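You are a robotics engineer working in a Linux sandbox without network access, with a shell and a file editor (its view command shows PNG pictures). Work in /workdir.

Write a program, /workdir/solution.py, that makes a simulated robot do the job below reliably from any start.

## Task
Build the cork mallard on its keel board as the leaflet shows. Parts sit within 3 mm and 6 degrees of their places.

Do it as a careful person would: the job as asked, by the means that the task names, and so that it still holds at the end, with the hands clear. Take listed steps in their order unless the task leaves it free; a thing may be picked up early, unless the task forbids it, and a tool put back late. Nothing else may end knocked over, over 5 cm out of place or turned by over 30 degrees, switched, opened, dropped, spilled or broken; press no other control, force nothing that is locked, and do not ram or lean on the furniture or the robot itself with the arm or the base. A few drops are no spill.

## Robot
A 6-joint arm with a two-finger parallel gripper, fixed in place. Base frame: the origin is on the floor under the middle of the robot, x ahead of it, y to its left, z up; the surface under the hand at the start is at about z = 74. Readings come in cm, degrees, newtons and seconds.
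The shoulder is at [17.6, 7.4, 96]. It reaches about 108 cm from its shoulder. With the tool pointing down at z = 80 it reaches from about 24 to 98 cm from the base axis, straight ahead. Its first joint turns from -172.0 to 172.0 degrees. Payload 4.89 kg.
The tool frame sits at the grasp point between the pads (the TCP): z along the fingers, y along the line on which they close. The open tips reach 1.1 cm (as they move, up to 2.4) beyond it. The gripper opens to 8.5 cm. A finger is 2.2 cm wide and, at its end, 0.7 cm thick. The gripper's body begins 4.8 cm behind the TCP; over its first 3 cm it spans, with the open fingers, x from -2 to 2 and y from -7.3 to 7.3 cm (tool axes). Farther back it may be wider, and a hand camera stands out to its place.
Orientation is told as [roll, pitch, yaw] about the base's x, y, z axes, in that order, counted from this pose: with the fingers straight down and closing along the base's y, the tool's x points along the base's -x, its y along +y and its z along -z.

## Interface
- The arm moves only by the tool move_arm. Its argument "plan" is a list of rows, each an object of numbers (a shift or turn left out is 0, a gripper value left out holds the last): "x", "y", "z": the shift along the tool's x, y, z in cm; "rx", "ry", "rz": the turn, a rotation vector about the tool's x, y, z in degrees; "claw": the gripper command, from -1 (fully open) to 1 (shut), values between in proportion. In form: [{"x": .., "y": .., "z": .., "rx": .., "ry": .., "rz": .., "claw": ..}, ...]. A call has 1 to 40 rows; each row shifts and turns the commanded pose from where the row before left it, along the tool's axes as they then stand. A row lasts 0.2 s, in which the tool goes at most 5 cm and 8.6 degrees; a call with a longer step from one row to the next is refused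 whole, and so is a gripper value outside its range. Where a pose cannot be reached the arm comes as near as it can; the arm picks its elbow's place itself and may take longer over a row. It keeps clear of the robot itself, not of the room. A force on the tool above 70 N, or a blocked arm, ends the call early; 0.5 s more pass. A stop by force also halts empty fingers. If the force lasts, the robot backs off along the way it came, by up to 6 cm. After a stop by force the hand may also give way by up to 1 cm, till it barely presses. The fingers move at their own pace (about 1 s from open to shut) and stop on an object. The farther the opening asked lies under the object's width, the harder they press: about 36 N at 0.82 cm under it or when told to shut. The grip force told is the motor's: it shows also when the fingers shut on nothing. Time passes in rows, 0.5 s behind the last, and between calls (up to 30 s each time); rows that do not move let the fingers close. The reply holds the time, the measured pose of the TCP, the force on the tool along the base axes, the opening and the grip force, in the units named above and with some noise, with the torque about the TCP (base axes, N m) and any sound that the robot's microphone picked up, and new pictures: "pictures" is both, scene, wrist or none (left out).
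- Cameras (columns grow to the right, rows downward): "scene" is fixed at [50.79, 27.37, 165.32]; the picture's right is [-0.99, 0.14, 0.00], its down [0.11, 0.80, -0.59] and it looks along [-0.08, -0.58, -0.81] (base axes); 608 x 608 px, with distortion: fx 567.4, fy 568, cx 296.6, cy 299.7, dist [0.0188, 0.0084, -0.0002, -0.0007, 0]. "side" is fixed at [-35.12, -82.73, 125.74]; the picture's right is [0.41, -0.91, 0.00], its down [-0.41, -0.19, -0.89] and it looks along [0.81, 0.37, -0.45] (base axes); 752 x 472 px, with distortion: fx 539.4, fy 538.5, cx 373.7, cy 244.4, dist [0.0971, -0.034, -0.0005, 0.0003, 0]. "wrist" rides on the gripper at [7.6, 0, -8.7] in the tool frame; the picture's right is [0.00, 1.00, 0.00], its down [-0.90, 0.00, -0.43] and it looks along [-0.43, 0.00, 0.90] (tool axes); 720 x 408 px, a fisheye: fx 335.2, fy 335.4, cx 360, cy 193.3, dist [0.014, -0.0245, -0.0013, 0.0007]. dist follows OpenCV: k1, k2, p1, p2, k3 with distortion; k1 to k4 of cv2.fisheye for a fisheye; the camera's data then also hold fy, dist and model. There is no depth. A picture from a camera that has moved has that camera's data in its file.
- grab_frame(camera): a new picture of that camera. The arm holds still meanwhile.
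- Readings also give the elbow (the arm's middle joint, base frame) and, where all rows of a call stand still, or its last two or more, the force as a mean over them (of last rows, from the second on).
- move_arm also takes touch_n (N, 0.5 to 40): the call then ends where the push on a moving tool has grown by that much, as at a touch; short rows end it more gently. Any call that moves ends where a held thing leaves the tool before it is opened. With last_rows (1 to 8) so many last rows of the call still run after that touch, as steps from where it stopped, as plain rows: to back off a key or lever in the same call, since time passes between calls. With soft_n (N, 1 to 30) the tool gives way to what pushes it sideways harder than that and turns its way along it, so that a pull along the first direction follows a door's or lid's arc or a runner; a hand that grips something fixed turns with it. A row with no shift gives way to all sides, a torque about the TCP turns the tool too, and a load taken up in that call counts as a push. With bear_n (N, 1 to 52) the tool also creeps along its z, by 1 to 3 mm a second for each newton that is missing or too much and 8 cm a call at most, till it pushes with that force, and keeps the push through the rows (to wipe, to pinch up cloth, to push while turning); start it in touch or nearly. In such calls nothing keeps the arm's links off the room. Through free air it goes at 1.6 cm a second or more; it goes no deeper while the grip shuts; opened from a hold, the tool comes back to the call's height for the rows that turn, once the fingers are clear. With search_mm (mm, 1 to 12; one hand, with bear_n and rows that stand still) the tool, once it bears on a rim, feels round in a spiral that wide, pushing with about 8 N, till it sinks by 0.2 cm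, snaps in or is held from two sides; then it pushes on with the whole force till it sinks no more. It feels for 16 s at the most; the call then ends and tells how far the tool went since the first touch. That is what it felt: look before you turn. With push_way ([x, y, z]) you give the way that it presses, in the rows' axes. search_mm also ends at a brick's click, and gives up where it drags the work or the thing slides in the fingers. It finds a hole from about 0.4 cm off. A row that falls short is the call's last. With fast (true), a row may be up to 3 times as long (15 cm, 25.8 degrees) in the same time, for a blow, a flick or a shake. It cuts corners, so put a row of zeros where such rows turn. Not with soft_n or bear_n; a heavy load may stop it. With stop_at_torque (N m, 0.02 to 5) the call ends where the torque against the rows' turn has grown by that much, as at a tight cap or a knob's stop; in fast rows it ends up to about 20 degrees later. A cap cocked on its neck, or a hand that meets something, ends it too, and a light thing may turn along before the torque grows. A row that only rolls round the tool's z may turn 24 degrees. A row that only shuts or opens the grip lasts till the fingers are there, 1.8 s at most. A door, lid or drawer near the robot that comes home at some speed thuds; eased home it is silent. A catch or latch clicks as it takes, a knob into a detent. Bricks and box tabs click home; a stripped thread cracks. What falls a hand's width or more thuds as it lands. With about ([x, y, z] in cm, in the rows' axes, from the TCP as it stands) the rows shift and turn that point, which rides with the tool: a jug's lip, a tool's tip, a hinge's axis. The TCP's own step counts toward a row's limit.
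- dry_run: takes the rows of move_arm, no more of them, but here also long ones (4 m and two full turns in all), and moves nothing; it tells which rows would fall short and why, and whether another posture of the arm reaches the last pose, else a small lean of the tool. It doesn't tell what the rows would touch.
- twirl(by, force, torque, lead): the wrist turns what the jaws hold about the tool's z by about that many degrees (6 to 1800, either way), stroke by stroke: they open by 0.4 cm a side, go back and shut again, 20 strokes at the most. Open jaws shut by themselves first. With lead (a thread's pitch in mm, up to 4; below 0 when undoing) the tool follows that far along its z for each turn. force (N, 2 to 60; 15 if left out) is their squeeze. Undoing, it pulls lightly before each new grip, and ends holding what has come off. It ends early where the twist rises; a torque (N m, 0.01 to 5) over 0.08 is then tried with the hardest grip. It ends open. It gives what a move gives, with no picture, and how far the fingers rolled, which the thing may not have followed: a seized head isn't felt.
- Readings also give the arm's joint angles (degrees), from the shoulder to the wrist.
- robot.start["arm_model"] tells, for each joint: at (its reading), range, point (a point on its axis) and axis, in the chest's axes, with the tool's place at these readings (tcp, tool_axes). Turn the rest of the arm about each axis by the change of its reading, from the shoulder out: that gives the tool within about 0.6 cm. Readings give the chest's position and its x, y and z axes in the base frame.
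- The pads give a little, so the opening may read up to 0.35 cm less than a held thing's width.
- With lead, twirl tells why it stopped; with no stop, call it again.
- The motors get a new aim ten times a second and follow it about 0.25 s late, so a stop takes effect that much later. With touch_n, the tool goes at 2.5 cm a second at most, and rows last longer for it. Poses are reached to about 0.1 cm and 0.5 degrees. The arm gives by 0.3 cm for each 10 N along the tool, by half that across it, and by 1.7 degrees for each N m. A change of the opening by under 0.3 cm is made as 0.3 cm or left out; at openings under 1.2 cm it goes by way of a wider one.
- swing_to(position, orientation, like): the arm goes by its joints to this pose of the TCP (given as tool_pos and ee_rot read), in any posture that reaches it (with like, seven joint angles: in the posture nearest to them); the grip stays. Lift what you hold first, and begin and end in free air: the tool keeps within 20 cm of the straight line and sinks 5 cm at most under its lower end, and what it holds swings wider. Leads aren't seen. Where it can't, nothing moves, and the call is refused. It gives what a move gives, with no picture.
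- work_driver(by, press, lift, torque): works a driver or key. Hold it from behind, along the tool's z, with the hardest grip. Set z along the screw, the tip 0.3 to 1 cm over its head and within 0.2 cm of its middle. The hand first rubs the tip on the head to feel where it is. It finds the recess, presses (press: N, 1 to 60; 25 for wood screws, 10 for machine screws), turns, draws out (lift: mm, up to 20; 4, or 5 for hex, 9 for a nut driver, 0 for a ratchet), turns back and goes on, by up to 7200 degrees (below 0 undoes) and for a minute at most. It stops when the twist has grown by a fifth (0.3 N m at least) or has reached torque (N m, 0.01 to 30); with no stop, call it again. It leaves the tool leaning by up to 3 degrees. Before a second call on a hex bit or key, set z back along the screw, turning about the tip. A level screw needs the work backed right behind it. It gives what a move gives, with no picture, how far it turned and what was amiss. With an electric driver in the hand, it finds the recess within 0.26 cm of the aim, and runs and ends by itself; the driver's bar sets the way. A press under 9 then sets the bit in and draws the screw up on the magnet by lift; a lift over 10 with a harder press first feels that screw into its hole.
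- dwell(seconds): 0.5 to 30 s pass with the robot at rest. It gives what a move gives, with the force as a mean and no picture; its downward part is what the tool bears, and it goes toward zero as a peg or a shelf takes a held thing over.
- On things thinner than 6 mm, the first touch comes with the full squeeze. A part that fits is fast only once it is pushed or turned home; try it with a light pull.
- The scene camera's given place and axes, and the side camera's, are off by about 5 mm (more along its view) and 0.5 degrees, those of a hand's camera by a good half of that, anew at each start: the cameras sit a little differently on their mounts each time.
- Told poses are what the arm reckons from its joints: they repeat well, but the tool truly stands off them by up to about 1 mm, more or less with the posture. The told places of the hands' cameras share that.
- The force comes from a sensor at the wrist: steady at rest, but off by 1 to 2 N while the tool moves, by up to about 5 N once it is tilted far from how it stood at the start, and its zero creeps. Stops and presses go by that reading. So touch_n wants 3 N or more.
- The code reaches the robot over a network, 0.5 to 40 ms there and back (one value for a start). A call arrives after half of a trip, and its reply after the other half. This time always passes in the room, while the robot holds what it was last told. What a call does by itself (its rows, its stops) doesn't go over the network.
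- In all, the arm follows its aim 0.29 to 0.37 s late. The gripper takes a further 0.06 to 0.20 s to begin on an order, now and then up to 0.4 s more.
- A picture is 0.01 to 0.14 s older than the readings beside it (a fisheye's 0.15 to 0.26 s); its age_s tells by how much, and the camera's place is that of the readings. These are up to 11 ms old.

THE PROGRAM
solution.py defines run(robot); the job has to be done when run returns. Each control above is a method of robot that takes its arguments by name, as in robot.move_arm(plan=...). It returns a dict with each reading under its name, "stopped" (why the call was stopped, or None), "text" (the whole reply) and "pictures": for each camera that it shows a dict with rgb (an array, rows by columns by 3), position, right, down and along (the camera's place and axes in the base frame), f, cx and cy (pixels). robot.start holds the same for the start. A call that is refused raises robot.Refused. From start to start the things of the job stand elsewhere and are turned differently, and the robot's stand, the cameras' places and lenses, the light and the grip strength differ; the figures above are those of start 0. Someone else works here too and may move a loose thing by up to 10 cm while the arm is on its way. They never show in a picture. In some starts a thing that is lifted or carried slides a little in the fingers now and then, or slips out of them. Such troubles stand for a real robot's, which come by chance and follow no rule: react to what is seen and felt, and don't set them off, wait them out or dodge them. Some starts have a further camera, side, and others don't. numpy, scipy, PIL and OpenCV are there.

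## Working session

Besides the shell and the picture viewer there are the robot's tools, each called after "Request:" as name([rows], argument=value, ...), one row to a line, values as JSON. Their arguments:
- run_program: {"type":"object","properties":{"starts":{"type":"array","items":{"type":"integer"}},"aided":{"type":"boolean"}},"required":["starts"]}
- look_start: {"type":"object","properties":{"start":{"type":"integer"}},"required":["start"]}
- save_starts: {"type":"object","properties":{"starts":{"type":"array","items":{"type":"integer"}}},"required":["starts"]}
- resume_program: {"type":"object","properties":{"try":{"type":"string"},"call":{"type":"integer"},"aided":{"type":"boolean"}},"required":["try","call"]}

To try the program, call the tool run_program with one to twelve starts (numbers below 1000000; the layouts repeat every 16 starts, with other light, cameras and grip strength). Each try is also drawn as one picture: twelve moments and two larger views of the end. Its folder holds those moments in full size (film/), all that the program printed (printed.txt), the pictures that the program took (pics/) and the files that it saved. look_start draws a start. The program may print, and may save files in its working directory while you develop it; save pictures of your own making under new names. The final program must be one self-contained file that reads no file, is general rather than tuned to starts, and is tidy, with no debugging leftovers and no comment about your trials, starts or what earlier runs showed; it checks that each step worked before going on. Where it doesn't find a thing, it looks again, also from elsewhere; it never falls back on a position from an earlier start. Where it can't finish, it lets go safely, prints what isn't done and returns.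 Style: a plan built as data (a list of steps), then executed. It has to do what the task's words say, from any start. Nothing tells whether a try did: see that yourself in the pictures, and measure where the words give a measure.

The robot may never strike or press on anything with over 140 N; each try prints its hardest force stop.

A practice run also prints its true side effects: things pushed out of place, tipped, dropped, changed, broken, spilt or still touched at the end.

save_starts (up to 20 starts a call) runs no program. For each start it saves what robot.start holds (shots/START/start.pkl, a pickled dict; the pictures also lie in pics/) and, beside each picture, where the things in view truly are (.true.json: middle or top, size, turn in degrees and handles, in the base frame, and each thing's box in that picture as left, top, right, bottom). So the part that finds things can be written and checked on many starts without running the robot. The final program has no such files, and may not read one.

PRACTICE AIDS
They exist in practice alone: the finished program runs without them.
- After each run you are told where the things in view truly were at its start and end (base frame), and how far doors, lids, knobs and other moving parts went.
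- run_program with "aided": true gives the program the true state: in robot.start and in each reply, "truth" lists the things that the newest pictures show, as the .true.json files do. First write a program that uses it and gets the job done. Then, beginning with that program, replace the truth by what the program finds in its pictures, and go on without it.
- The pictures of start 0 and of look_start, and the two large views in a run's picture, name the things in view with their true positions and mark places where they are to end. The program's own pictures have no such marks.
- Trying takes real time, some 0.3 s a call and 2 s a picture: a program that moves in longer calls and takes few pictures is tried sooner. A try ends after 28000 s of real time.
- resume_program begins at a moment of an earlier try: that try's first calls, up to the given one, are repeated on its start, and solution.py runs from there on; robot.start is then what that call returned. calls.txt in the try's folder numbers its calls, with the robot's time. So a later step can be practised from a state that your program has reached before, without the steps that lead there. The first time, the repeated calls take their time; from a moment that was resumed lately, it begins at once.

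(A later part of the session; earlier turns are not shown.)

View /workdir/v/m.png

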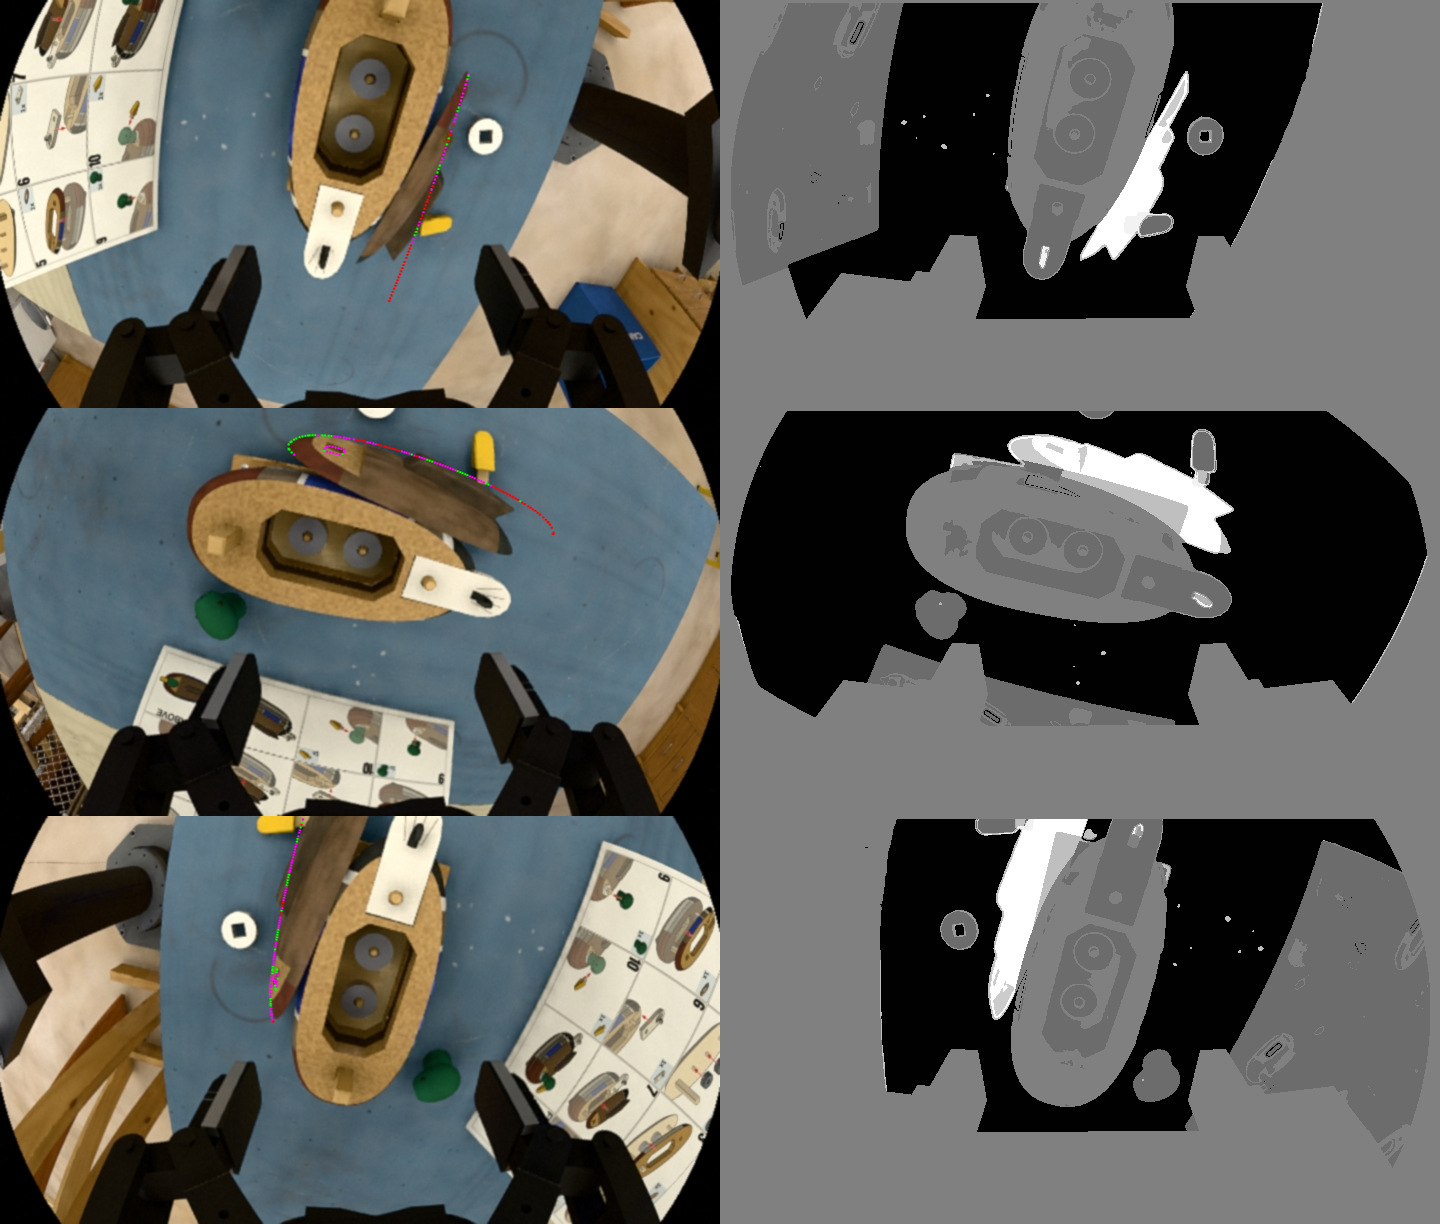

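```bash
cd /workdir && wc -l src/* && cat src/j_build.py
```

```text
   517 src/a_vision.py
   259 src/b_parts.py
   145 src/d_find.py
   140 src/e_arm.py
   209 src/f_bench.py
   107 src/f_hunt.py
    36 src/g_plan.py
   235 src/h_choose.py
   182 src/i_work.py
   358 src/j_build.py
  2188 total


# ---------------------------------------------------------------- building

class Builder(Worker):
    """Carries out the steps of a plan."""

    TRIES = 20
    # How freely a part shifts and turns in the fingers, in the tool's axes: lying flat on the pads, and not so.
    SLIDING = (0.05, 0.03, 0.12, 0.5, 1.5, 0.5)
    TUMBLING = (0.3, 0.3, 0.3, 4, 4, 4)
    # Where to seek a load whose fit has fallen under a share of what it was: the share, the freedom, and the poses.
    SLIPS = [(0.8, SLIDING, [pose(0.4 * slide, swing * EY) for slide in (0 * EX, EZ, EX, -EX)
                             for swing in (0, -5, 5, -11, 11)]),
             (0.8, (*SLIDING[:5], 6), spins(range(-45, 45, 15))),
             (0.55, TUMBLING, [pose(slide * EZ, tilt * EX) for slide in (0.4, 0.9) for tilt in (-14, -7, 7, 14)])]
    # Small shifts to try in turn where a hole doesn't take its pin; a part that is on one pin turns about it.
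    NUDGES = [(0, 0), (0, 0), (-0.13, 0), (0, 0.13), (0, -0.13), (0.13, 0), (-0.18, 0.18), (0.18, -0.18),
              (-0.18, -0.18), (0.18, 0.18)]

    def __init__(self, robot, plan):
        super().__init__(robot, plan)
        self.failed = []
        self.duck_in_doubt = False

    def persist(self, name, tries, action, *arguments):
        """Repeat an action till it runs through without trouble; False if it never does."""
        for _ in range(tries):
            try:
                action(*arguments)
                return True
            except (Trouble, self.robot.Refused) as trouble:
                print(f"{name}: {trouble}")
        return False

    def carry_out(self):
        """Do the steps in their order, as far as they can be done, and leave the hand empty and clear."""
        bench, tries = self.bench, Counter()
        if self.persist("finding the kit", 3, self.get_bearings):
            for step in bench.steps_left:
                self.persist(step.kind.name, 5, self.plan_ahead, step)
            while bench.steps_left and tries[len(bench.steps_left)] < self.TRIES:
                tries[len(bench.steps_left)] += 1
                self.persist(bench.steps_left[0].kind.name, 1, self.try_next_step)
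        if not self.persist("letting go", 3, self.empty_hand) and self.load:
            self.persist("letting go", 1, self.lower_and_let_go)
        self.persist("clearing away", 2, self.stand_clear)

    def chooser(self, step, *movable):
        return Chooser(self.arm, self.bench, step, movable, self.failed)

    def chooser_when_due(self, step, *movable):
        return Chooser(self.arm, self.bench.when_due(step.kind), step, movable, self.failed)

    def plan_ahead(self, step):
        """Move a small part away now, if the duck beside it will be too high to take it by the time that it is due."""
        def hemmed_in(part):
            return not self.chooser_when_due(step, *self.bench.loose).fitting_grasp(part)

        self.empty_hand()
        guess = self.bench.next_part(step.kind)
        if guess and not step.kind.large and (guess.lost or hemmed_in(guess)) and hemmed_in(part := self.locate(step)):
            self.lay_ready(step, part)

    def try_next_step(self):
        """Put right what the last try has left, and try the next step."""
        self.empty_hand()
        if self.duck_in_doubt:
            self.check_duck()
            self.duck_in_doubt = False
        self.fit(self.bench.steps_left[0])

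    def fit(self, step):
        """One try at a step, from finding the part to seeing it in its place."""
        part = self.locate(step)
        if not self.sits(part, step):
            grasp = self.chooser(step, part).fitting_grasp(part)
            if not grasp:
                self.lay_ready(step, part)
                raise Trouble("it had to be laid ready first")
            self.pick(grasp)
            self.insert(step)
            self.let_go()
            self.arm.set_opening(FULL_OPENING)
            seen = self.finder([self.arm.view()]).at_seat(part.kind, self.nearest_seat(part, step))
            if not self.sits(seen, step):
                part.quality = 0.0
                raise Trouble("it isn't seen in its place")
            part.place = seen.place
        seat = self.nearest_seat(part, step)
        part.place = seat @ flat(0, 0, 0, yaw_of(inverse(seat) @ part.place))
        self.bench.add_to_duck(part)
        print(f"{part.kind.name}: in its place")

    def nearest_seat(self, part, step):
        return min(self.bench.seats(step), key=lambda seat: norm(turn_of(inverse(seat) @ part.place)))

    def sits(self, part, step):
        """Whether the part is seen at its seat; it can't truly lie deeper than that, though it may seem to."""
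        off = inverse(self.nearest_seat(part, step)) @ part.place
        miss = apply(off, part.kind.shape.middle) - part.kind.shape.middle
        miss -= np.clip(miss @ step.way, 0, 0.2) * step.way
        return part.quality > 0.35 and norm(miss) < 0.28 and norm(turn_of(off) * (1, 1, part.kind is not WEIGHT)) < 5

    # ---- finding the part

    def locate(self, step):
        """A part for the step, measured from close by; it may have been moved since it was last seen."""
        bench, kind = self.bench, step.kind
        for _ in range(3):
            guess = bench.next_part(kind)
            if guess is None or guess.lost:
                guess = self.search_for(step, guess)
            if self.sits(guess, step):
                return guess
            guess.quality = 0.0
            chooser = self.chooser(step, guess)
            grasp = bench.stands_flat(guess) and (chooser.fitting_grasp(guess) or chooser.fetching_grasp(guess))
            if grasp:
                finder = self.finder([self.look_from(backed_off(grasp.tool, LOOK_BACK))])
                finds = finder.search(kind, bench.top, cells_near(guess.middle, 12), most=2)
                finds.append(finder.refine(kind, bench.set_flat(guess), (1, 1, 0, 0, 0, 8)))
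            else:
                views = self.look_round(guess.middle, 7 + 0.6 * kind.shape.radius)
                cells = cells_near(guess.middle, 3 + kind.shape.radius)
                finds = Hunt(kind, views, self.mount, bench).search(cells, guess)
            finds = best_first(finds, 0.45)
            bench.take_in(finds)
            for part in finds:
                if part in bench.loose and norm(part.middle - guess.middle) < 2.5:
                    return part
        raise Trouble("it wasn't found where it seemed to be")

    def search_for(self, step, lost):
        """Seek a part that may lie any way: round where it was lost, then over the whole table."""
        bench, kind = self.bench, step.kind
        for spots in [None] * bool(lost) + self.SURVEYS:
            if spots:
                views, cells = self.survey(bench.built[0].middle, spots), distances_from(bench.cells) < 5
            else:
                views, cells = self.look_round(bench.ground_below(lost.middle) + EZ, 18), cells_near(lost.middle, 25)
            self.take_stock(views, but=kind)
            seated = best_first([self.finder(views).at_seat(kind, bench.seats(step)[0])], 0.5)
            bench.take_in(seated + best_first(Hunt(kind, views, self.mount, bench).search(cells), 0.3))
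            part = bench.next_part(kind)
            if part and not part.lost:
                return next((thing for thing in bench.loose if thing.kind is kind and self.sits(thing, step)), part)
        raise Trouble("it wasn't found")

    # ---- taking and leaving

    def lay_ready(self, step, part):
        """Bring a part that can't be fitted from where it lies into the open, and more upright."""
        for movable in ([part], self.bench.loose):
            chooser = self.chooser(step, *movable)
            if grasp := chooser.fetching_grasp(part):
                self.pick(grasp)
                self.empty_hand()
                return
            if push := chooser.tipping_push(part):
                self.shove(part, push)
                return
        push = self.chooser(step, part).sliding_push(part)
        if not push:
            raise Trouble("there is no room to take it")
        self.shove(part, push)

    def shove(self, part, push):
        self.arm.set_opening(0)
        self.failed.append(push.first)
        self.travel(backed_off(push.first, APPROACH))
        part.quality = 0.0
        self.move(push.first, push.last, stride=0.2, touch_n=10)
        self.withdraw(leeway(part.kind))

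    def pick(self, grasp):
        arm, part = self.arm, grasp.load.part
        arm.set_opening(grasp.load.width + GRIP_PLAY)
        self.failed.append(grasp.tool)
        self.travel(backed_off(grasp.tool, APPROACH))
        arrived = self.move(grasp.tool, stride=0.5, touch_n=6)
        if arrived:
            arm.set_opening(0)
        if not arrived or abs(arm.opening - grasp.load.width) > min(0.7, grasp.load.width / 2):
            part.quality = 0.0
            arm.set_opening(grasp.load.width + GRIP_PLAY)
            self.withdraw()
            raise Trouble("the fingers didn't close on it" if arrived else "the fingers met something")
        self.failed.pop()
        self.load = grasp.load._replace(hold=inverse(arm.tool) @ part.place, width=arm.opening)
        self.gauge_load()

    def load_view(self):
        view = self.arm.view()
        self.watch_load()
        return view

    def fit_load(self, view, spread, slip=np.eye(4)):
        """Fit the load to the view, beginning at that slip from where it is thought to be."""
        load = self.load
        pivot = view.tool @ pose((0, 0, tip_reach(load.width) - load.depth))
        start = Thing(load.part.kind, pivot @ slip @ inverse(pivot) @ view.tool @ load.hold)
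        screens = higher_than(start, self.bench.built)
        return fit_shape(start.kind.shape, start.place, [view], self.mount, spread, pivot, screens)

    def gauge_load(self):
        """Measure the load as it was gripped. If it stands on the table its tilt is known, and that shows by how
        much later pictures of it will be off."""
        part, view = self.load.part, self.load_view()
        if self.bench.stands_flat(part):
            pivot = pose(view.tool[:3, 3])
            fit = fit_shape(part.kind.shape, part.place, [view], self.mount, (0.2, 0.2, 0, 0, 0, 3), pivot)
            if fit.score > 0.5:
                self.load = self.load._replace(hold=inverse(view.tool) @ fit.place)
                free = self.fit_load(view, self.SLIDING)
                self.load = self.load._replace(bias=inverse(fit.place) @ free.place, score=free.score)
                return
        self.measure_load(view, self.TUMBLING)

    def measure_load(self, view=None, spread=SLIDING):
        """See whether and how the load has slid, swung or rolled in the fingers."""
        view = view or self.load_view()
        fit = self.fit_load(view, spread)
        for share, freedom, slips in self.SLIPS:
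            if fit.score < share * self.load.score:
                other = max((self.fit_load(view, np.maximum(spread, freedom), slip) for slip in slips),
                            key=lambda one: one.score)
                fit = other if other.score > fit.score + 0.08 else fit
        if fit.score < 0.35:
            raise Trouble("it can't be made out in the fingers")
        self.load = self.load._replace(hold=inverse(view.tool) @ fit.place @ inverse(self.load.bias))

    def let_go(self, distance=LOOK_BACK):
        load, self.load = self.load, None
        load.part.place = self.arm.tool @ load.hold
        self.arm.set_opening(self.arm.opening + RELEASE_PLAY)
        self.withdraw(distance)

    def empty_hand(self):
        """Put the load, if any, down on the table, as ready for its step as its hold allows."""
        if not self.load:
            return
        part = self.load.part
        landing = self.chooser_when_due(self.bench.step_for(part.kind), part).landing(self.load)
        if not landing:
            self.lower_and_let_go()
            return
        self.failed.append(landing.tool)
        self.travel(shifted(landing.tool, APPROACH * EZ))
        self.failed.pop()
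        self.move(shifted(landing.tool, EZ), stride=1.0, touch_n=6)
        self.move(landing.tool, stride=0.25, touch_n=4)
        self.let_go(leeway(part.kind))
        if not self.bench.stands_flat(part):
            part.place, part.quality = landing.place, 0.0

    def lower_and_let_go(self):
        """Leave the load on whatever is below it."""
        part, arm = self.load.part, self.arm
        height = max(self.room().height(arm.aim, arm.opening, self.load), 0)
        self.move(shifted(arm.aim, -height * EZ), stride=0.3, touch_n=4)
        self.let_go()
        part.quality = 0.0

    def stand_clear(self):
        height = self.bench.top + self.SURVEY_HEIGHT - self.arm.aim[2, 3]
        self.travel(self.arm.within_reach(shifted(self.arm.aim, EZ * max(height, 0))))

    # ---- fitting

    def insert(self, step):
        """Ease the load onto its pins, one after the other, and on to its seat."""
        seat = self.nearest_seat(Thing(step.kind, self.held), step)
        first = step.holes[0]
        if not self.is_threaded(step, seat, first):
            seat = self.chooser(step, self.load.part).best_seat(self.load)
            if seat is None:
                raise Trouble("it can't be fitted as it is held")
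            self.travel(seat @ pose(-(first.mouth + HOVER) * step.way) @ inverse(self.load.hold))
            self.measure_load()
        try:
            for hole in step.holes:
                if not self.is_threaded(step, seat, hole):
                    seat = self.thread(step, seat, hole)
            self.push_home(step, seat)
        except Trouble:
            if self.load:
                self.duck_in_doubt = True
                self.advance(step, seat, first.at, first.mouth + HOVER, stride=0.5)
            raise

    @property
    def held(self):
        return self.arm.tool @ self.load.hold

    def offset(self, step, seat, point):
        """How far that point of the load is from where it belongs: along its way, and across it."""
        miss = point - apply(inverse(seat) @ self.held, point)
        return miss @ step.way, norm(np.cross(miss, step.way))

    def is_threaded(self, step, seat, hole):
        along, across = self.offset(step, seat, hole.at)
        return -0.6 < along < hole.mouth - 0.3 and across < 0.5

    def advance(self, step, seat, point, distance, **options):
        """Move along the way till that point is so far from its seat; False if it touched something."""
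        way = seat[:3, :3] @ step.way
        return self.move(shifted(self.arm.aim, (self.offset(step, seat, point)[0] - distance) * way), **options)

    def line_up(self, step, seat, point):
        """Turn and shift the load across its way till it is in line with the seat; that point keeps its distance."""
        if not self.chooser(step, self.load.part).can_fit(self.load):
            raise Trouble("it has slid too far in the fingers")
        wanted = seat @ pose(-self.offset(step, seat, point)[0] * step.way)
        for _ in range(3):
            if (max(self.offset(step, seat, hole.at)[1] for hole in step.holes) < 0.06
                    and norm(turn_of(inverse(seat) @ self.held)) < 0.8):
                break
            self.move(wanted @ inverse(self.held) @ self.arm.aim, stride=0.3, touch_n=6)

    def thread(self, step, seat, hole):
        """Get the hole just onto its pin; returns the seat as it was felt."""
        first = np.array(step.holes[0].at)
        for ahead, aside in self.NUDGES:
            if hole is step.holes[0]:
                tried = seat @ pose(ahead * np.cross(step.way, EY) + aside * EY)
            else:
                tried = seat @ turn_about(first, np.degrees(aside / max(norm(hole.at - first), 7)) * EZ)
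            self.advance(step, tried, hole.at, hole.mouth + 0.5, stride=0.3, touch_n=6)
            self.line_up(step, tried, hole.at)
            self.advance(step, tried, hole.at, hole.mouth - 0.55, stride=0.15, touch_n=5)
            self.measure_load()
            if self.is_threaded(step, tried, hole):
                return tried
        raise Trouble("it doesn't go onto its pin")

    def push_home(self, step, seat):
        """Push the threaded load on till it is felt to rest; it may hang on its pins at first."""
        point = np.mean([hole.at for hole in step.holes], 0)
        for _ in range(3):
            self.advance(step, seat, point, 0.35, stride=0.3, touch_n=6)
            if self.advance(step, seat, point, -0.5, stride=0.1, touch_n=4):
                raise Trouble("its seat isn't felt")
            self.measure_load()
            left = self.offset(step, seat, point)[0]
            if left < 0.22:
                return
            self.advance(step, seat, point, left + 0.2, stride=0.3)
            self.line_up(step, seat, point)
        if left > 0.4:
            raise Trouble("it doesn't go home")


def run(robot):
    builder = Builder(robot, PLAN)
    builder.carry_out()
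    left = [step.kind.name for step in builder.bench.steps_left]
    print("Not fitted: " + ", ".join(left) if left else "The mallard is built.")
```

```bash
cd /workdir && cat src/i_work.py
```

```text
# ---------------------------------------------------------------- moving about and looking

class Trouble(Exception):
    """A try at something went wrong."""


class Worker:
    """Moves the hand clear of things, looks about, and keeps the bench's list up to date."""

    SURVEY_HEIGHT = 32.0
    # Places to look from (ahead, to the left, heading), counted from the keel board as seen from the base.
    SURVEYS = [[(-10, 25, -12), (-10, 0, 0), (-10, -25, 12)], [(4, -30, 70), (2, 0, 150), (4, 30, -70), (-24, 0, 0)]]
    WIDE_REACHES = (24, 16, 10, 6, 4, 3, 2, 2)

    def __init__(self, robot, plan):
        self.robot = robot
        self.arm = Arm(robot)
        self.bench = Bench(plan)
        self.mount = np.zeros(6)
        self.load = None

    def room(self):
        return Room(self.arm, self.bench, [self.load.part] if self.load else [])

    def move(self, *targets, **options):
        """As Arm.move, and watching that the load stays in the fingers."""
        arrived = self.arm.move(*targets, **options)
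        self.watch_load()
        return arrived

    def watch_load(self):
        stop = self.arm.reading["stopped"] or ""
        if self.load and (self.arm.opening < self.load.width / 2 or "left the tool" in stop):
            self.load.part.place, self.load.part.quality = self.arm.tool @ self.load.hold, 0.0
            self.load = None
            raise Trouble("it slipped from the fingers")

    def travel(self, target):
        stride = 3.0 if self.load else 4.5
        stops = self.room().route(self.arm.aim, target, self.arm.opening, self.load, stride)
        if not self.move(*stops, stride=stride):
            raise Trouble("the arm was stopped on its way")
        self.arm.trim()

    def withdraw(self, distance=LOOK_BACK):
        """Draw the hand back along its fingers."""
        self.move(self.arm.within_reach(backed_off(self.arm.aim, distance)), stride=2.0)

    def look_from(self, tool):
        self.travel(tool)
        self.arm.set_opening(FULL_OPENING)
        return self.arm.view()

    def look_round(self, point, distance, count=3):
        """Views of a point from up to 'count' sides."""
        arm, room, views = self.arm, self.room(), []
        sideways = unit(np.cross(point - arm.base, EZ))
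        spots = [(pose(point, lean * sideways) @ hand_at(0, 0, distance + farther, heading), lean / 15 + farther / 4)
                 for farther in (0, 5, 10, 15) for lean in (0, 15, 30, 45) for heading in range(0, 360, 30)]
        spots = [(tool, cost + 5 * self.bench.hidden([point], apply(tool, HAND_CAMERA)))
                 for tool, cost in spots if arm.reaches(tool)]
        for _ in range(count):
            for tool, _ in sorted(spots, key=lambda spot: spot[1] + arm.turning(spot[0]) / 360):
                if (all(norm(apply(tool, HAND_CAMERA) - view.told[:3, 3]) > 10 for view in views)
                        and room.gap(tool, FULL_OPENING) > 1.2 and room.height(tool, FULL_OPENING) > 3):
                    views.append(self.look_from(tool))
                    break
        if not views:
            raise Trouble("there is no room to look at it")
        return views

    def survey(self, centre, spots):
        """Views of the whole table from above everything on it."""
        outward = np.degrees(np.arctan2(centre[1], centre[0]))
        frame = flat(*centre[:2], self.bench.top + self.SURVEY_HEIGHT, outward)
        tools = [self.arm.within_reach(frame @ hand_at(x, y, 0, heading)) for x, y, heading in spots]
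        if norm(tools[0][:3, 3] - self.arm.aim[:3, 3]) > norm(tools[-1][:3, 3] - self.arm.aim[:3, 3]):
            tools.reverse()
        return [self.look_from(tool) for tool in tools if self.arm.reaches(tool)]

    def finder(self, views):
        return Finder(views, self.mount, self.bench.standing)

    def take_stock(self, views, but=None):
        """Note the parts that stand upright on the table in these views; a doubtful find ousts no listed part."""
        bench, finder = self.bench, self.finder(views)
        cells = distances_from(bench.cells) < 8
        least = {kind: 0.55 if bench.next_part(kind) else 0.35 for kind in bench.wanted if kind is not but}
        bench.take_in([thing for kind in least
                       for thing in best_first(finder.search(kind, bench.top, cells), least[kind])])

    def get_bearings(self):
        """Find the table, the leaflet, the keel board and the parts."""
        bench = self.bench
        scene = View(self.robot.grab_frame(camera="scene")["pictures"]["scene"])
        finder = Finder([scene], self.mount)
        cells = finder.table_cells(bench.top)
        keel = self.seek_keel(finder, cells)
        centre = keel[:3, 3] if keel is not None else MAP[cells].mean(0) if cells.any() else self.arm.aim[:3, 3]
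        self.move(shifted(self.arm.aim, EZ * max(bench.top + self.SURVEY_HEIGHT - self.arm.aim[2, 3], 0)))
        views = []
        for spots in self.SURVEYS:
            views += self.survey(centre, spots)
            finder = Finder(views, self.mount)
            bench.cells = finder.table_cells(bench.top)
            self.place_leaflet([scene, *views], bench.cells)
            keel = self.seek_keel(finder, bench.cells)
            if keel is not None:
                self.stand_keel(keel)
                views += self.measure_keel(keel)
                self.place_leaflet([scene, *views], bench.cells)
                self.take_stock(views)
                return
        raise Trouble("the keel board wasn't found")

    def place_leaflet(self, views, cells):
        """Find the leaflet, whose stand the arm has to keep clear of; its lower edge stands well within the table."""
        bench, finder, inset = self.bench, Finder(views, self.mount), distances_from(~cells)
        rough = finder.search(LEAFLET, bench.top + LEAFLET.shape.low[2], distances_from(cells) < 6, most=4)
        finds = [finder.refine(LEAFLET, thing.place, (2, 2, 0, 0, 0, 3), reaches=self.WIDE_REACHES)
                 for thing in rough + bench.leaflet]
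        finds = best_first([thing for thing in rough + finds if inset[map_index(thing.place[:3, 3])] > 2.5], 0.2)
        if finds:
            bench.leaflet = [Thing(STAND, finds[0].place)]

    def seek_keel(self, finder, cells):
        finds = finder.search(KEEL, self.bench.top + KEEL_HEIGHT + KEEL.shape.low[2], cells)
        return finds[0].place if finds and finds[0].quality > 0.3 else None

    def stand_keel(self, place):
        self.bench.built = [Thing(CRADLE, place), Thing(KEEL, place)]

    def measure_keel(self, keel):
        """Measure the keel board by sight and by touch, and with it how the hand camera is mounted."""
        arm = self.arm
        choices = [keel @ hand_at(x, 0, z, heading) @ spins((0, 20, -20))
                   for x, z, heading in ((3, 12, 0), (0, 13, 90), (-3, 12, 180), (0, 13, 270))]
        tools = [tool for choice in choices for tool in itertools.islice(filter(arm.reaches, choice), 1)]
        views = [self.look_from(tool) for tool in sorted(tools, key=arm.roll)]
        fit = fit_shape(KEEL.shape, keel, views, self.mount, (1, 1, 1, 0, 0, 3),
                        reaches=self.WIDE_REACHES, mount_spread=0.5)
        if fit.score < 0.6:
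            raise Trouble("the keel board wasn't where it was seen")
        keel = fit.place
        self.stand_keel(keel)
        touch = max(keel @ hand_at(np.mean(PEG_XS), 0, tip_reach(0), 0) @ spins((180, 0)), key=arm.reaches)
        self.travel(backed_off(touch, 10))
        arm.set_opening(0)
        self.move(backed_off(touch, 2.5), stride=2.0)
        touched = not self.move(backed_off(touch, -1.5), stride=0.2, touch_n=4)
        rise = arm.tool[2, 3] - tip_reach(arm.opening) - keel[2, 3]
        self.move(backed_off(touch, 3.5), backed_off(touch, 3.5) @ pose(-2 * EX))
        if not touched or abs(rise) > 1.2:
            raise Trouble("the keel board wasn't felt where it was seen")
        views.append(arm.view())
        fit = fit_shape(KEEL.shape, shifted(keel, rise * EZ), views, fit.mount, (1, 1, 0, 0, 0, 3),
                        reaches=self.WIDE_REACHES[1:], mount_spread=1.0)
        self.mount, self.bench.top = fit.mount, fit.place[2, 3] - KEEL_HEIGHT
        self.stand_keel(fit.place)
        return views

    def check_duck(self):
        """Measure the duck anew by its uppermost large part, and see that the small ones on it are still there."""
        bench = self.bench
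        anchor = [thing for thing in bench.built if thing.kind.large][-1]
        views = self.look_round((anchor.middle + bench.built[-1].middle) / 2, 13)
        finder = Finder(views, self.mount, bench.built[bench.built.index(anchor) + 1:])
        finds = [finder.refine(anchor.kind, anchor.place, (1, 1, 0, 0, 0, 3), reaches=self.WIDE_REACHES[1:])]
        if finds[0].quality < 0.35:
            finds = finder.search(anchor.kind, anchor.heights.min(), cells_near(anchor.middle, 15))
        if not finds or finds[0].quality < 0.35:
            raise Trouble("the duck isn't as it was left")
        if mismatch(anchor.kind, anchor.place, finds[0].place) > 0.2:
            change = finds[0].place @ inverse(anchor.place)
            for thing in bench.built:
                thing.place = change @ thing.place
        while (last := bench.built[-1]) is not anchor:
            if Finder(views, self.mount).refine(last.kind, last.place, (0.15, 0.15, 0, 0, 0, 2)).quality > 0.2:
                break
            bench.lose_last()
```

```bash
cd /workdir && cat src/f_bench.py src/f_hunt.py
```

```text
# ---------------------------------------------------------------- what is on the table, and the room it leaves

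TABLE_Z = 74.0
TRAVEL_HEIGHT = 7.5  # clears the tallest loose part
FAR = 3.0  # gaps wider than this count as this


class Load(NamedTuple):
    """A part in the fingers."""
    part: Thing
    hold: np.ndarray  # its pose in the tool frame
    width: float
    depth: float  # how far the fingertips reach past the line on which it may swing
    bias: np.ndarray = np.eye(4)  # how far off a picture puts it
    score: float = 0.75  # how well a picture fitted it when it was gripped


class Bench:
    """What is known to be on the table."""

    def __init__(self, plan):
        self.plan = plan
        self.top = TABLE_Z
        self.cells = None
        self.leaflet, self.built, self.loose = [], [], []

    @property
    def standing(self):
        return self.leaflet + self.built

    @property
    def steps_left(self):
        return self.plan[sum(thing.kind not in (CRADLE, KEEL) for thing in self.built):]

    @property
    def wanted(self):
        return [step.kind for step in self.steps_left]

    def step_for(self, kind):
        return self.steps_left[self.wanted.index(kind)]

    def seats(self, step):
        """The poses in which the step's part is in its place."""
        bases = [thing.place for thing in self.built if thing.kind is step.onto] or self.seats(self.step_for(step.onto))
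        return bases[0] @ pose(step.seat) @ spins(step.kind.turns)

    def when_due(self, kind):
        """This bench with the duck as high as it will be when a part of that kind is due."""
        later = copy.copy(self)
        earlier_steps = self.steps_left[:self.wanted.index(kind)]
        later.built = self.built + [Thing(step.kind, self.seats(step)[0]) for step in earlier_steps]
        return later

    def next_part(self, kind):
        """The loose part of that kind to see to next: one that is lost comes first. None if one isn't listed."""
        listed = [thing for thing in self.loose if thing.kind is kind]
        if len(listed) < self.wanted.count(kind):
            return None
        return max(listed, key=lambda thing: (thing.lost, thing.quality))

    def stands_flat(self, thing):
        return thing.tilt < 4 and abs(thing.heights.min() - self.top) < 0.4

    def set_flat(self, thing):
        """The thing's place, were it standing exactly upright on the table."""
        return flat(*thing.place[:2, 3], self.top - thing.kind.shape.low[2], yaw_of(thing.place))

    def ground_below(self, point):
        """Where something that falls from the point comes down."""
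        points = skins_of(self.built)
        below = np.linalg.norm(points[:, :2] - point[:2], axis=1) < 2
        return np.array([*point[:2], points[below, 2].max(initial=self.top)])

    def relief(self):
        """For each cell of the map, the height of the table or, well within its outline, of the duck."""
        points, heights = skins_of(self.built), np.full(MAP.shape[:2], self.top)
        np.maximum.at(heights, map_index(points), points[:, 2])
        return cv2.erode(cv2.dilate(heights, np.ones((3, 3))), np.ones((5, 5)))

    def hidden(self, points, eye):
        """The share of the points that the duck or the leaflet hides from the eye."""
        return np.any([thing.kind.shape.covers(apply(inverse(thing.place), eye), apply(inverse(thing.place), points))
                       for thing in self.standing], 0).mean()

    def take_in(self, finds):
        """Note the best finds of loose parts; a part that wasn't seen stays listed where it was."""
        taken = []
        for thing in best_first(finds) + best_first(self.loose):
            needed = sum(other.kind is thing.kind for other in taken) < self.wanted.count(thing.kind)
            if needed and (thing.lost or not any(overlap(thing, other) for other in taken)):
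                taken.append(thing)
        self.loose = taken

    def add_to_duck(self, part):
        self.loose = [thing for thing in self.loose if thing is not part]
        self.built.append(part)

    def lose_last(self):
        """Note that the last part fitted has come off the duck."""
        part = self.built.pop()
        part.quality = 0.0
        self.loose.append(part)


def skins_of(things):
    return np.concatenate([np.zeros((0, 3))] + [apply(thing.place, thing.kind.shape.skin) for thing in things])


def mismatch(kind, first, last):
    """How far any corner of a part moves from one place to the other."""
    return np.linalg.norm(apply(first, kind.shape.corners) - apply(last, kind.shape.corners), axis=1).max()


def overlap(first, second):
    """Whether two finds take up the same room."""
    def share_within(one, other):
        points = apply(inverse(other.place) @ one.place, one.kind.shape.skin[::10])
        inside = np.any([solid.holds(points, 0.3) for solid in other.kind.shape.solids], 0)
        return np.mean(inside & ~other.kind.shape.hollow.holds(points) if other.kind.shape.hollow else inside)

    near = norm(first.middle - second.middle) < 20
    return near and max(share_within(first, second), share_within(second, first)) > 0.35


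def hand_boxes(opening):
    return np.concatenate([hand_blocks(opening), HAND_REAR])


def gap_to_boxes(boxes, points):
    points = points[((points > boxes[:, 0].min(0) - FAR) & (points < boxes[:, 1].max(0) + FAR)).all(1)]
    outside = np.maximum(np.maximum(boxes[:, :1] - points, points - boxes[:, 1:]), 0)
    return np.sqrt(np.sum(outside ** 2, -1).min(initial=FAR ** 2))


@cache
def hand_corners(opening):
    return np.concatenate([block(*box) for box in hand_boxes(opening)])


def lowest_of_hand(tools, opening):
    """The height of the hand's lowest corner, for one tool pose or many."""
    return apply_each(tools, hand_corners(opening))[..., 2].min(-1)


class Room:
    """Measures how much room the arm and its load have, among all things but the given ones."""

    def __init__(self, arm, bench, but):
        self.arm, self.top = arm, bench.top
        self.points = skins_of([thing for thing in bench.standing + bench.loose if thing not in but])
        self.tree = KDTree(self.points)

    def gap(self, tool, opening, load=None):
        """The least distance to other things; for the wrist and forearm, to the table too."""
        middles, radii = self.arm.balls(tool)
        nearest = np.minimum(self.tree.query(middles, distance_upper_bound=12)[0], middles[:, 2] - self.top)
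        gaps = [(nearest - radii).min(), gap_to_boxes(hand_boxes(opening), apply(inverse(tool), self.points))]
        if load:
            box = np.array([(load.part.kind.shape.low, load.part.kind.shape.high)])
            gaps.append(gap_to_boxes(box, apply(inverse(tool @ load.hold), self.points)))
        return min(gaps)

    def height(self, tool, opening, load=None):
        """How far the hand and its load are above the table."""
        lowest = lowest_of_hand(tool, opening)
        if load:
            lowest = min(lowest, apply(tool @ load.hold, load.part.kind.shape.corners)[:, 2].min())
        return lowest - self.top

    def way_out(self, end, opening):
        """Where the hand can rise freely: at that pose, or else farther back along its fingers."""
        def least_gap(distance):
            tools = [backed_off(end, back) for back in range(1, distance + 1)]
            tools += [shifted(backed_off(end, distance), rise * EZ) for rise in range(1, 14)]
            return min(0.8, *[self.gap(tool, opening) for tool in tools]) - distance / 50

        distances = [distance for distance in (3, 6, 9) if self.arm.reaches(backed_off(end, distance))]
        return backed_off(end, max([0, *distances], key=least_gap)) if least_gap(0) < 0.75 else end

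    def route(self, start, target, opening, load, stride):
        """Stops on a clear way to the target: out, up, across over the loose parts, down and in."""
        arm = self.arm

        def along(stops):
            return [tool for first, last in itertools.pairwise(stops) for tool in arm.between(first, last, stride)]

        def least_gap(poses, enough):
            return min([enough] + [self.gap(tool, opening, load) if arm.spare(tool) > 0.3 else -1 for tool in poses])

        def raised(tool, height):
            return arm.within_reach(shifted(tool, EZ * max(height - self.height(tool, opening, load), 0)))

        if norm(start[:3, 3] - target[:3, 3]) < 12 and least_gap(along([start, target])[:-1], 1.2) >= 1.2:
            return [target]
        exit_, entry = self.way_out(start, opening), self.way_out(target, opening)
        best, best_merit = None, -np.inf
        for lift, draw in sorted(itertools.product(range(0, 30, 2), (0, 10, 20)), key=sum):
            first, last = raised(exit_, TRAVEL_HEIGHT + lift), raised(entry, TRAVEL_HEIGHT + lift)
            stops = [first, arm.inward(first, draw), arm.inward(last, draw), last] if draw else [first, last]
            crossing, ends = along(stops)[:-1], along([exit_, first])[:-1] + along([last, entry])[:-1]
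            merit = least_gap(crossing, 1.6) + 3 * least_gap(ends, 0.3)
            merit += min([0] + [self.height(tool, opening, load) - 4 for tool in crossing])
            if merit > best_merit + 0.05:
                best, best_merit = stops, merit
            if merit > 2.45:
                break
        return [exit_] * (exit_ is not start) + best + [entry] * (entry is not target) + [target]


# ---------------------------------------------------------------- finding a part that has fallen

class Hunt:
    """Seeks a part that may lie any way, in what the views show beyond the things that are known."""

    def __init__(self, kind, views, mount, bench):
        self.kind, self.views, self.mount, self.bench = kind, views, mount, bench
        self.known = bench.standing + [thing for thing in bench.loose if not thing.lost]
        self.cameras = [inverse(view.camera(mount)) for view in views]
        self.gains = [self.gain_picture(view, camera) for view, camera in zip(views, self.cameras)]
        self.relief = bench.relief()
        self.chance = np.random.default_rng(0)

    def gain_picture(self, view, camera):
        """For each pixel, how much better the part explains its colour than what should show there."""
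        def region(points):
            return view.region(apply(camera, points))

        own, blue = self.kind.looks[view.labels], likeness("table")[view.labels]
        expected = np.where(region(at_height(MAP[self.bench.cells], self.bench.top)), blue, np.maximum(own, blue))
        for thing in self.known:
            within = np.any([region(apply(thing.place, solid.skin)) for solid in thing.kind.shape.solids], 0)
            within = cv2.dilate(within.astype(np.uint8), np.ones((5, 5))) > 0
            looks = np.minimum(thing.kind.looks[view.labels], own + 0.15)
            expected = np.where(within, np.maximum(expected, looks), expected)
        hand = np.any([region(apply(view.tool, solid.skin)) for solid in view.hand], 0)
        return np.where(hand | (view.labels == UNSEEN), 0, own - expected)

    def evidence(self, places):
        """For each place, the gain over the part's faces that show there, less those that would be sunk in the duck,
        and how much of them shows."""
        points, normals = self.kind.shape.facets
        placed = apply_each(places, points)
        gain = -0.3 * len(self.views) * np.sum(placed[..., 2] < self.relief[map_index(placed)] - 0.7, 1)
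        area = np.zeros(len(places))
        for view, camera, gains in zip(self.views, self.cameras, self.gains):
            frames = camera @ places
            seen = apply_each(frames, points)
            facing = np.maximum(-np.sum(unit(seen) * (normals @ np.swapaxes(frames[:, :3, :3], 1, 2)), -1), 0)
            gain += np.sum(facing * gains[view.index(seen)], 1)
            area += facing.sum(1)
        return gain, area

    def above_table(self, places, settled=False):
        """The places, raised out of the table; those that are 'settled' are also lowered onto it."""
        sunk = self.bench.top - apply_each(places, self.kind.shape.corners)[..., 2].min(1)
        return pose(np.outer(np.where(settled, sunk, np.maximum(sunk, 0)), EZ)) @ places

    def scatter(self, cells, count=8000):
        """Random places of the part that meet a spot where something unexplained shows in the views."""
        kind, chance = self.kind, self.chance
        spots = np.concatenate([at_height(MAP[cells], self.bench.top + z) for z in np.arange(0.7, 18, 1.2)])
        shares = np.mean([gains[view.index(apply(camera, spots))]
                          for view, camera, gains in zip(self.views, self.cameras, self.gains)], 0)
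        weights = np.maximum(shares - 0.2, 1e-4) ** 3
        spots = spots[chance.choice(len(spots), count, p=weights / weights.sum())]
        resting = chance.random(count) < 0.4
        at_rest = spins(chance.uniform(0, 360, count)) @ chance.choice(kind.rests, count)
        any_way = pose(turn=Rotation.from_quat(chance.normal(size=(count, 4))).as_rotvec(degrees=True))
        turns = np.where(resting[:, None, None], at_rest, any_way)
        anchors = apply_each(turns, chance.choice(kind.shape.facets[0], count)[:, None])[:, 0]
        return self.above_table(pose(spots - anchors) @ turns, resting & (spots[:, 2] < self.bench.top + 4))

    def climb(self, places):
        """Nudge each of the best places toward more gain, and weed out the worse ones as it goes."""
        scale = np.repeat((0.35 + 0.08 * self.kind.shape.radius, 10), 3)
        for count, share in ((300, 1), (200, 1), (140, 0.8), (100, 0.6), (70, 0.5), (50, 0.4), (40, 0.3), (30, 0.2)):
            places = places[np.argsort(-self.evidence(places)[0])[:count]]
            for _ in range(2):
                nudges = self.chance.normal(size=(6, count, 6)) * share * scale
                copies = np.concatenate([places, self.above_table(self.kind.nudged(places, nudges).reshape(-1, 4, 4))])
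                best = self.evidence(copies)[0].reshape(7, count).argmax(0)
                places = copies.reshape(7, count, 4, 4)[best, np.arange(count)]
        return places[np.argsort(-self.evidence(places)[0])]

    def lacks_blot(self, place):
        """Whether the part's main colour shows in every view where, at that place, its dark mark should."""
        labels = [view.labels[view.index(apply(camera @ place, point))] for point in self.kind.blot
                  for view, camera in zip(self.views, self.cameras) if inverse(camera @ place)[2, 3] > point[2]]
        return bool(labels) and self.kind.credits[0, labels].min() > 0.5

    def refine(self, place):
        """The part as its edges put it. Where they leave it in doubt, it is rather right side up."""
        def fit_from(start):
            return fit_shape(shape, start, self.views, self.mount, (1, 1, 1, 8, 8, 8), pose(apply(start, shape.middle)),
                             self.known, (12, 8, 5, 3, 2, 2))

        shape = self.kind.shape
        fit = fit_from(place)
        if self.lacks_blot(fit.place):
            fit = fit_from(fit.place @ pose(shape.solids[0].points.max(0) * EZ, 180 * EX))
        gain, area = self.evidence(fit.place[None])
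        shows = float(np.clip(gain[0] / area[0] / 0.4, 0, 1))
        return Thing(self.kind, fit.place, fit.score * shows ** 0.5 * (1 if fit.place[2, 2] > -0.3 else 0.96))

    def search(self, cells, guess=None):
        """The likeliest finds within those cells of the map, best first."""
        kind, starts = self.kind, []
        flips = kind.nudged(np.eye(4), 180 * np.eye(4, 6, 3)[::-1])
        places = np.concatenate([[guess.place] if guess else np.zeros((0, 4, 4)), self.climb(self.scatter(cells))])
        for place in (places[:, None] @ flips).reshape(-1, 4, 4):
            if (len(starts) < 24 and not (kind.reversible and place[2, 2] < 0)
                    and all(mismatch(kind, place, start) > 0.25 * kind.shape.radius for start in starts)):
                starts.append(place)
        return best_first([self.refine(start) for start in starts])
```

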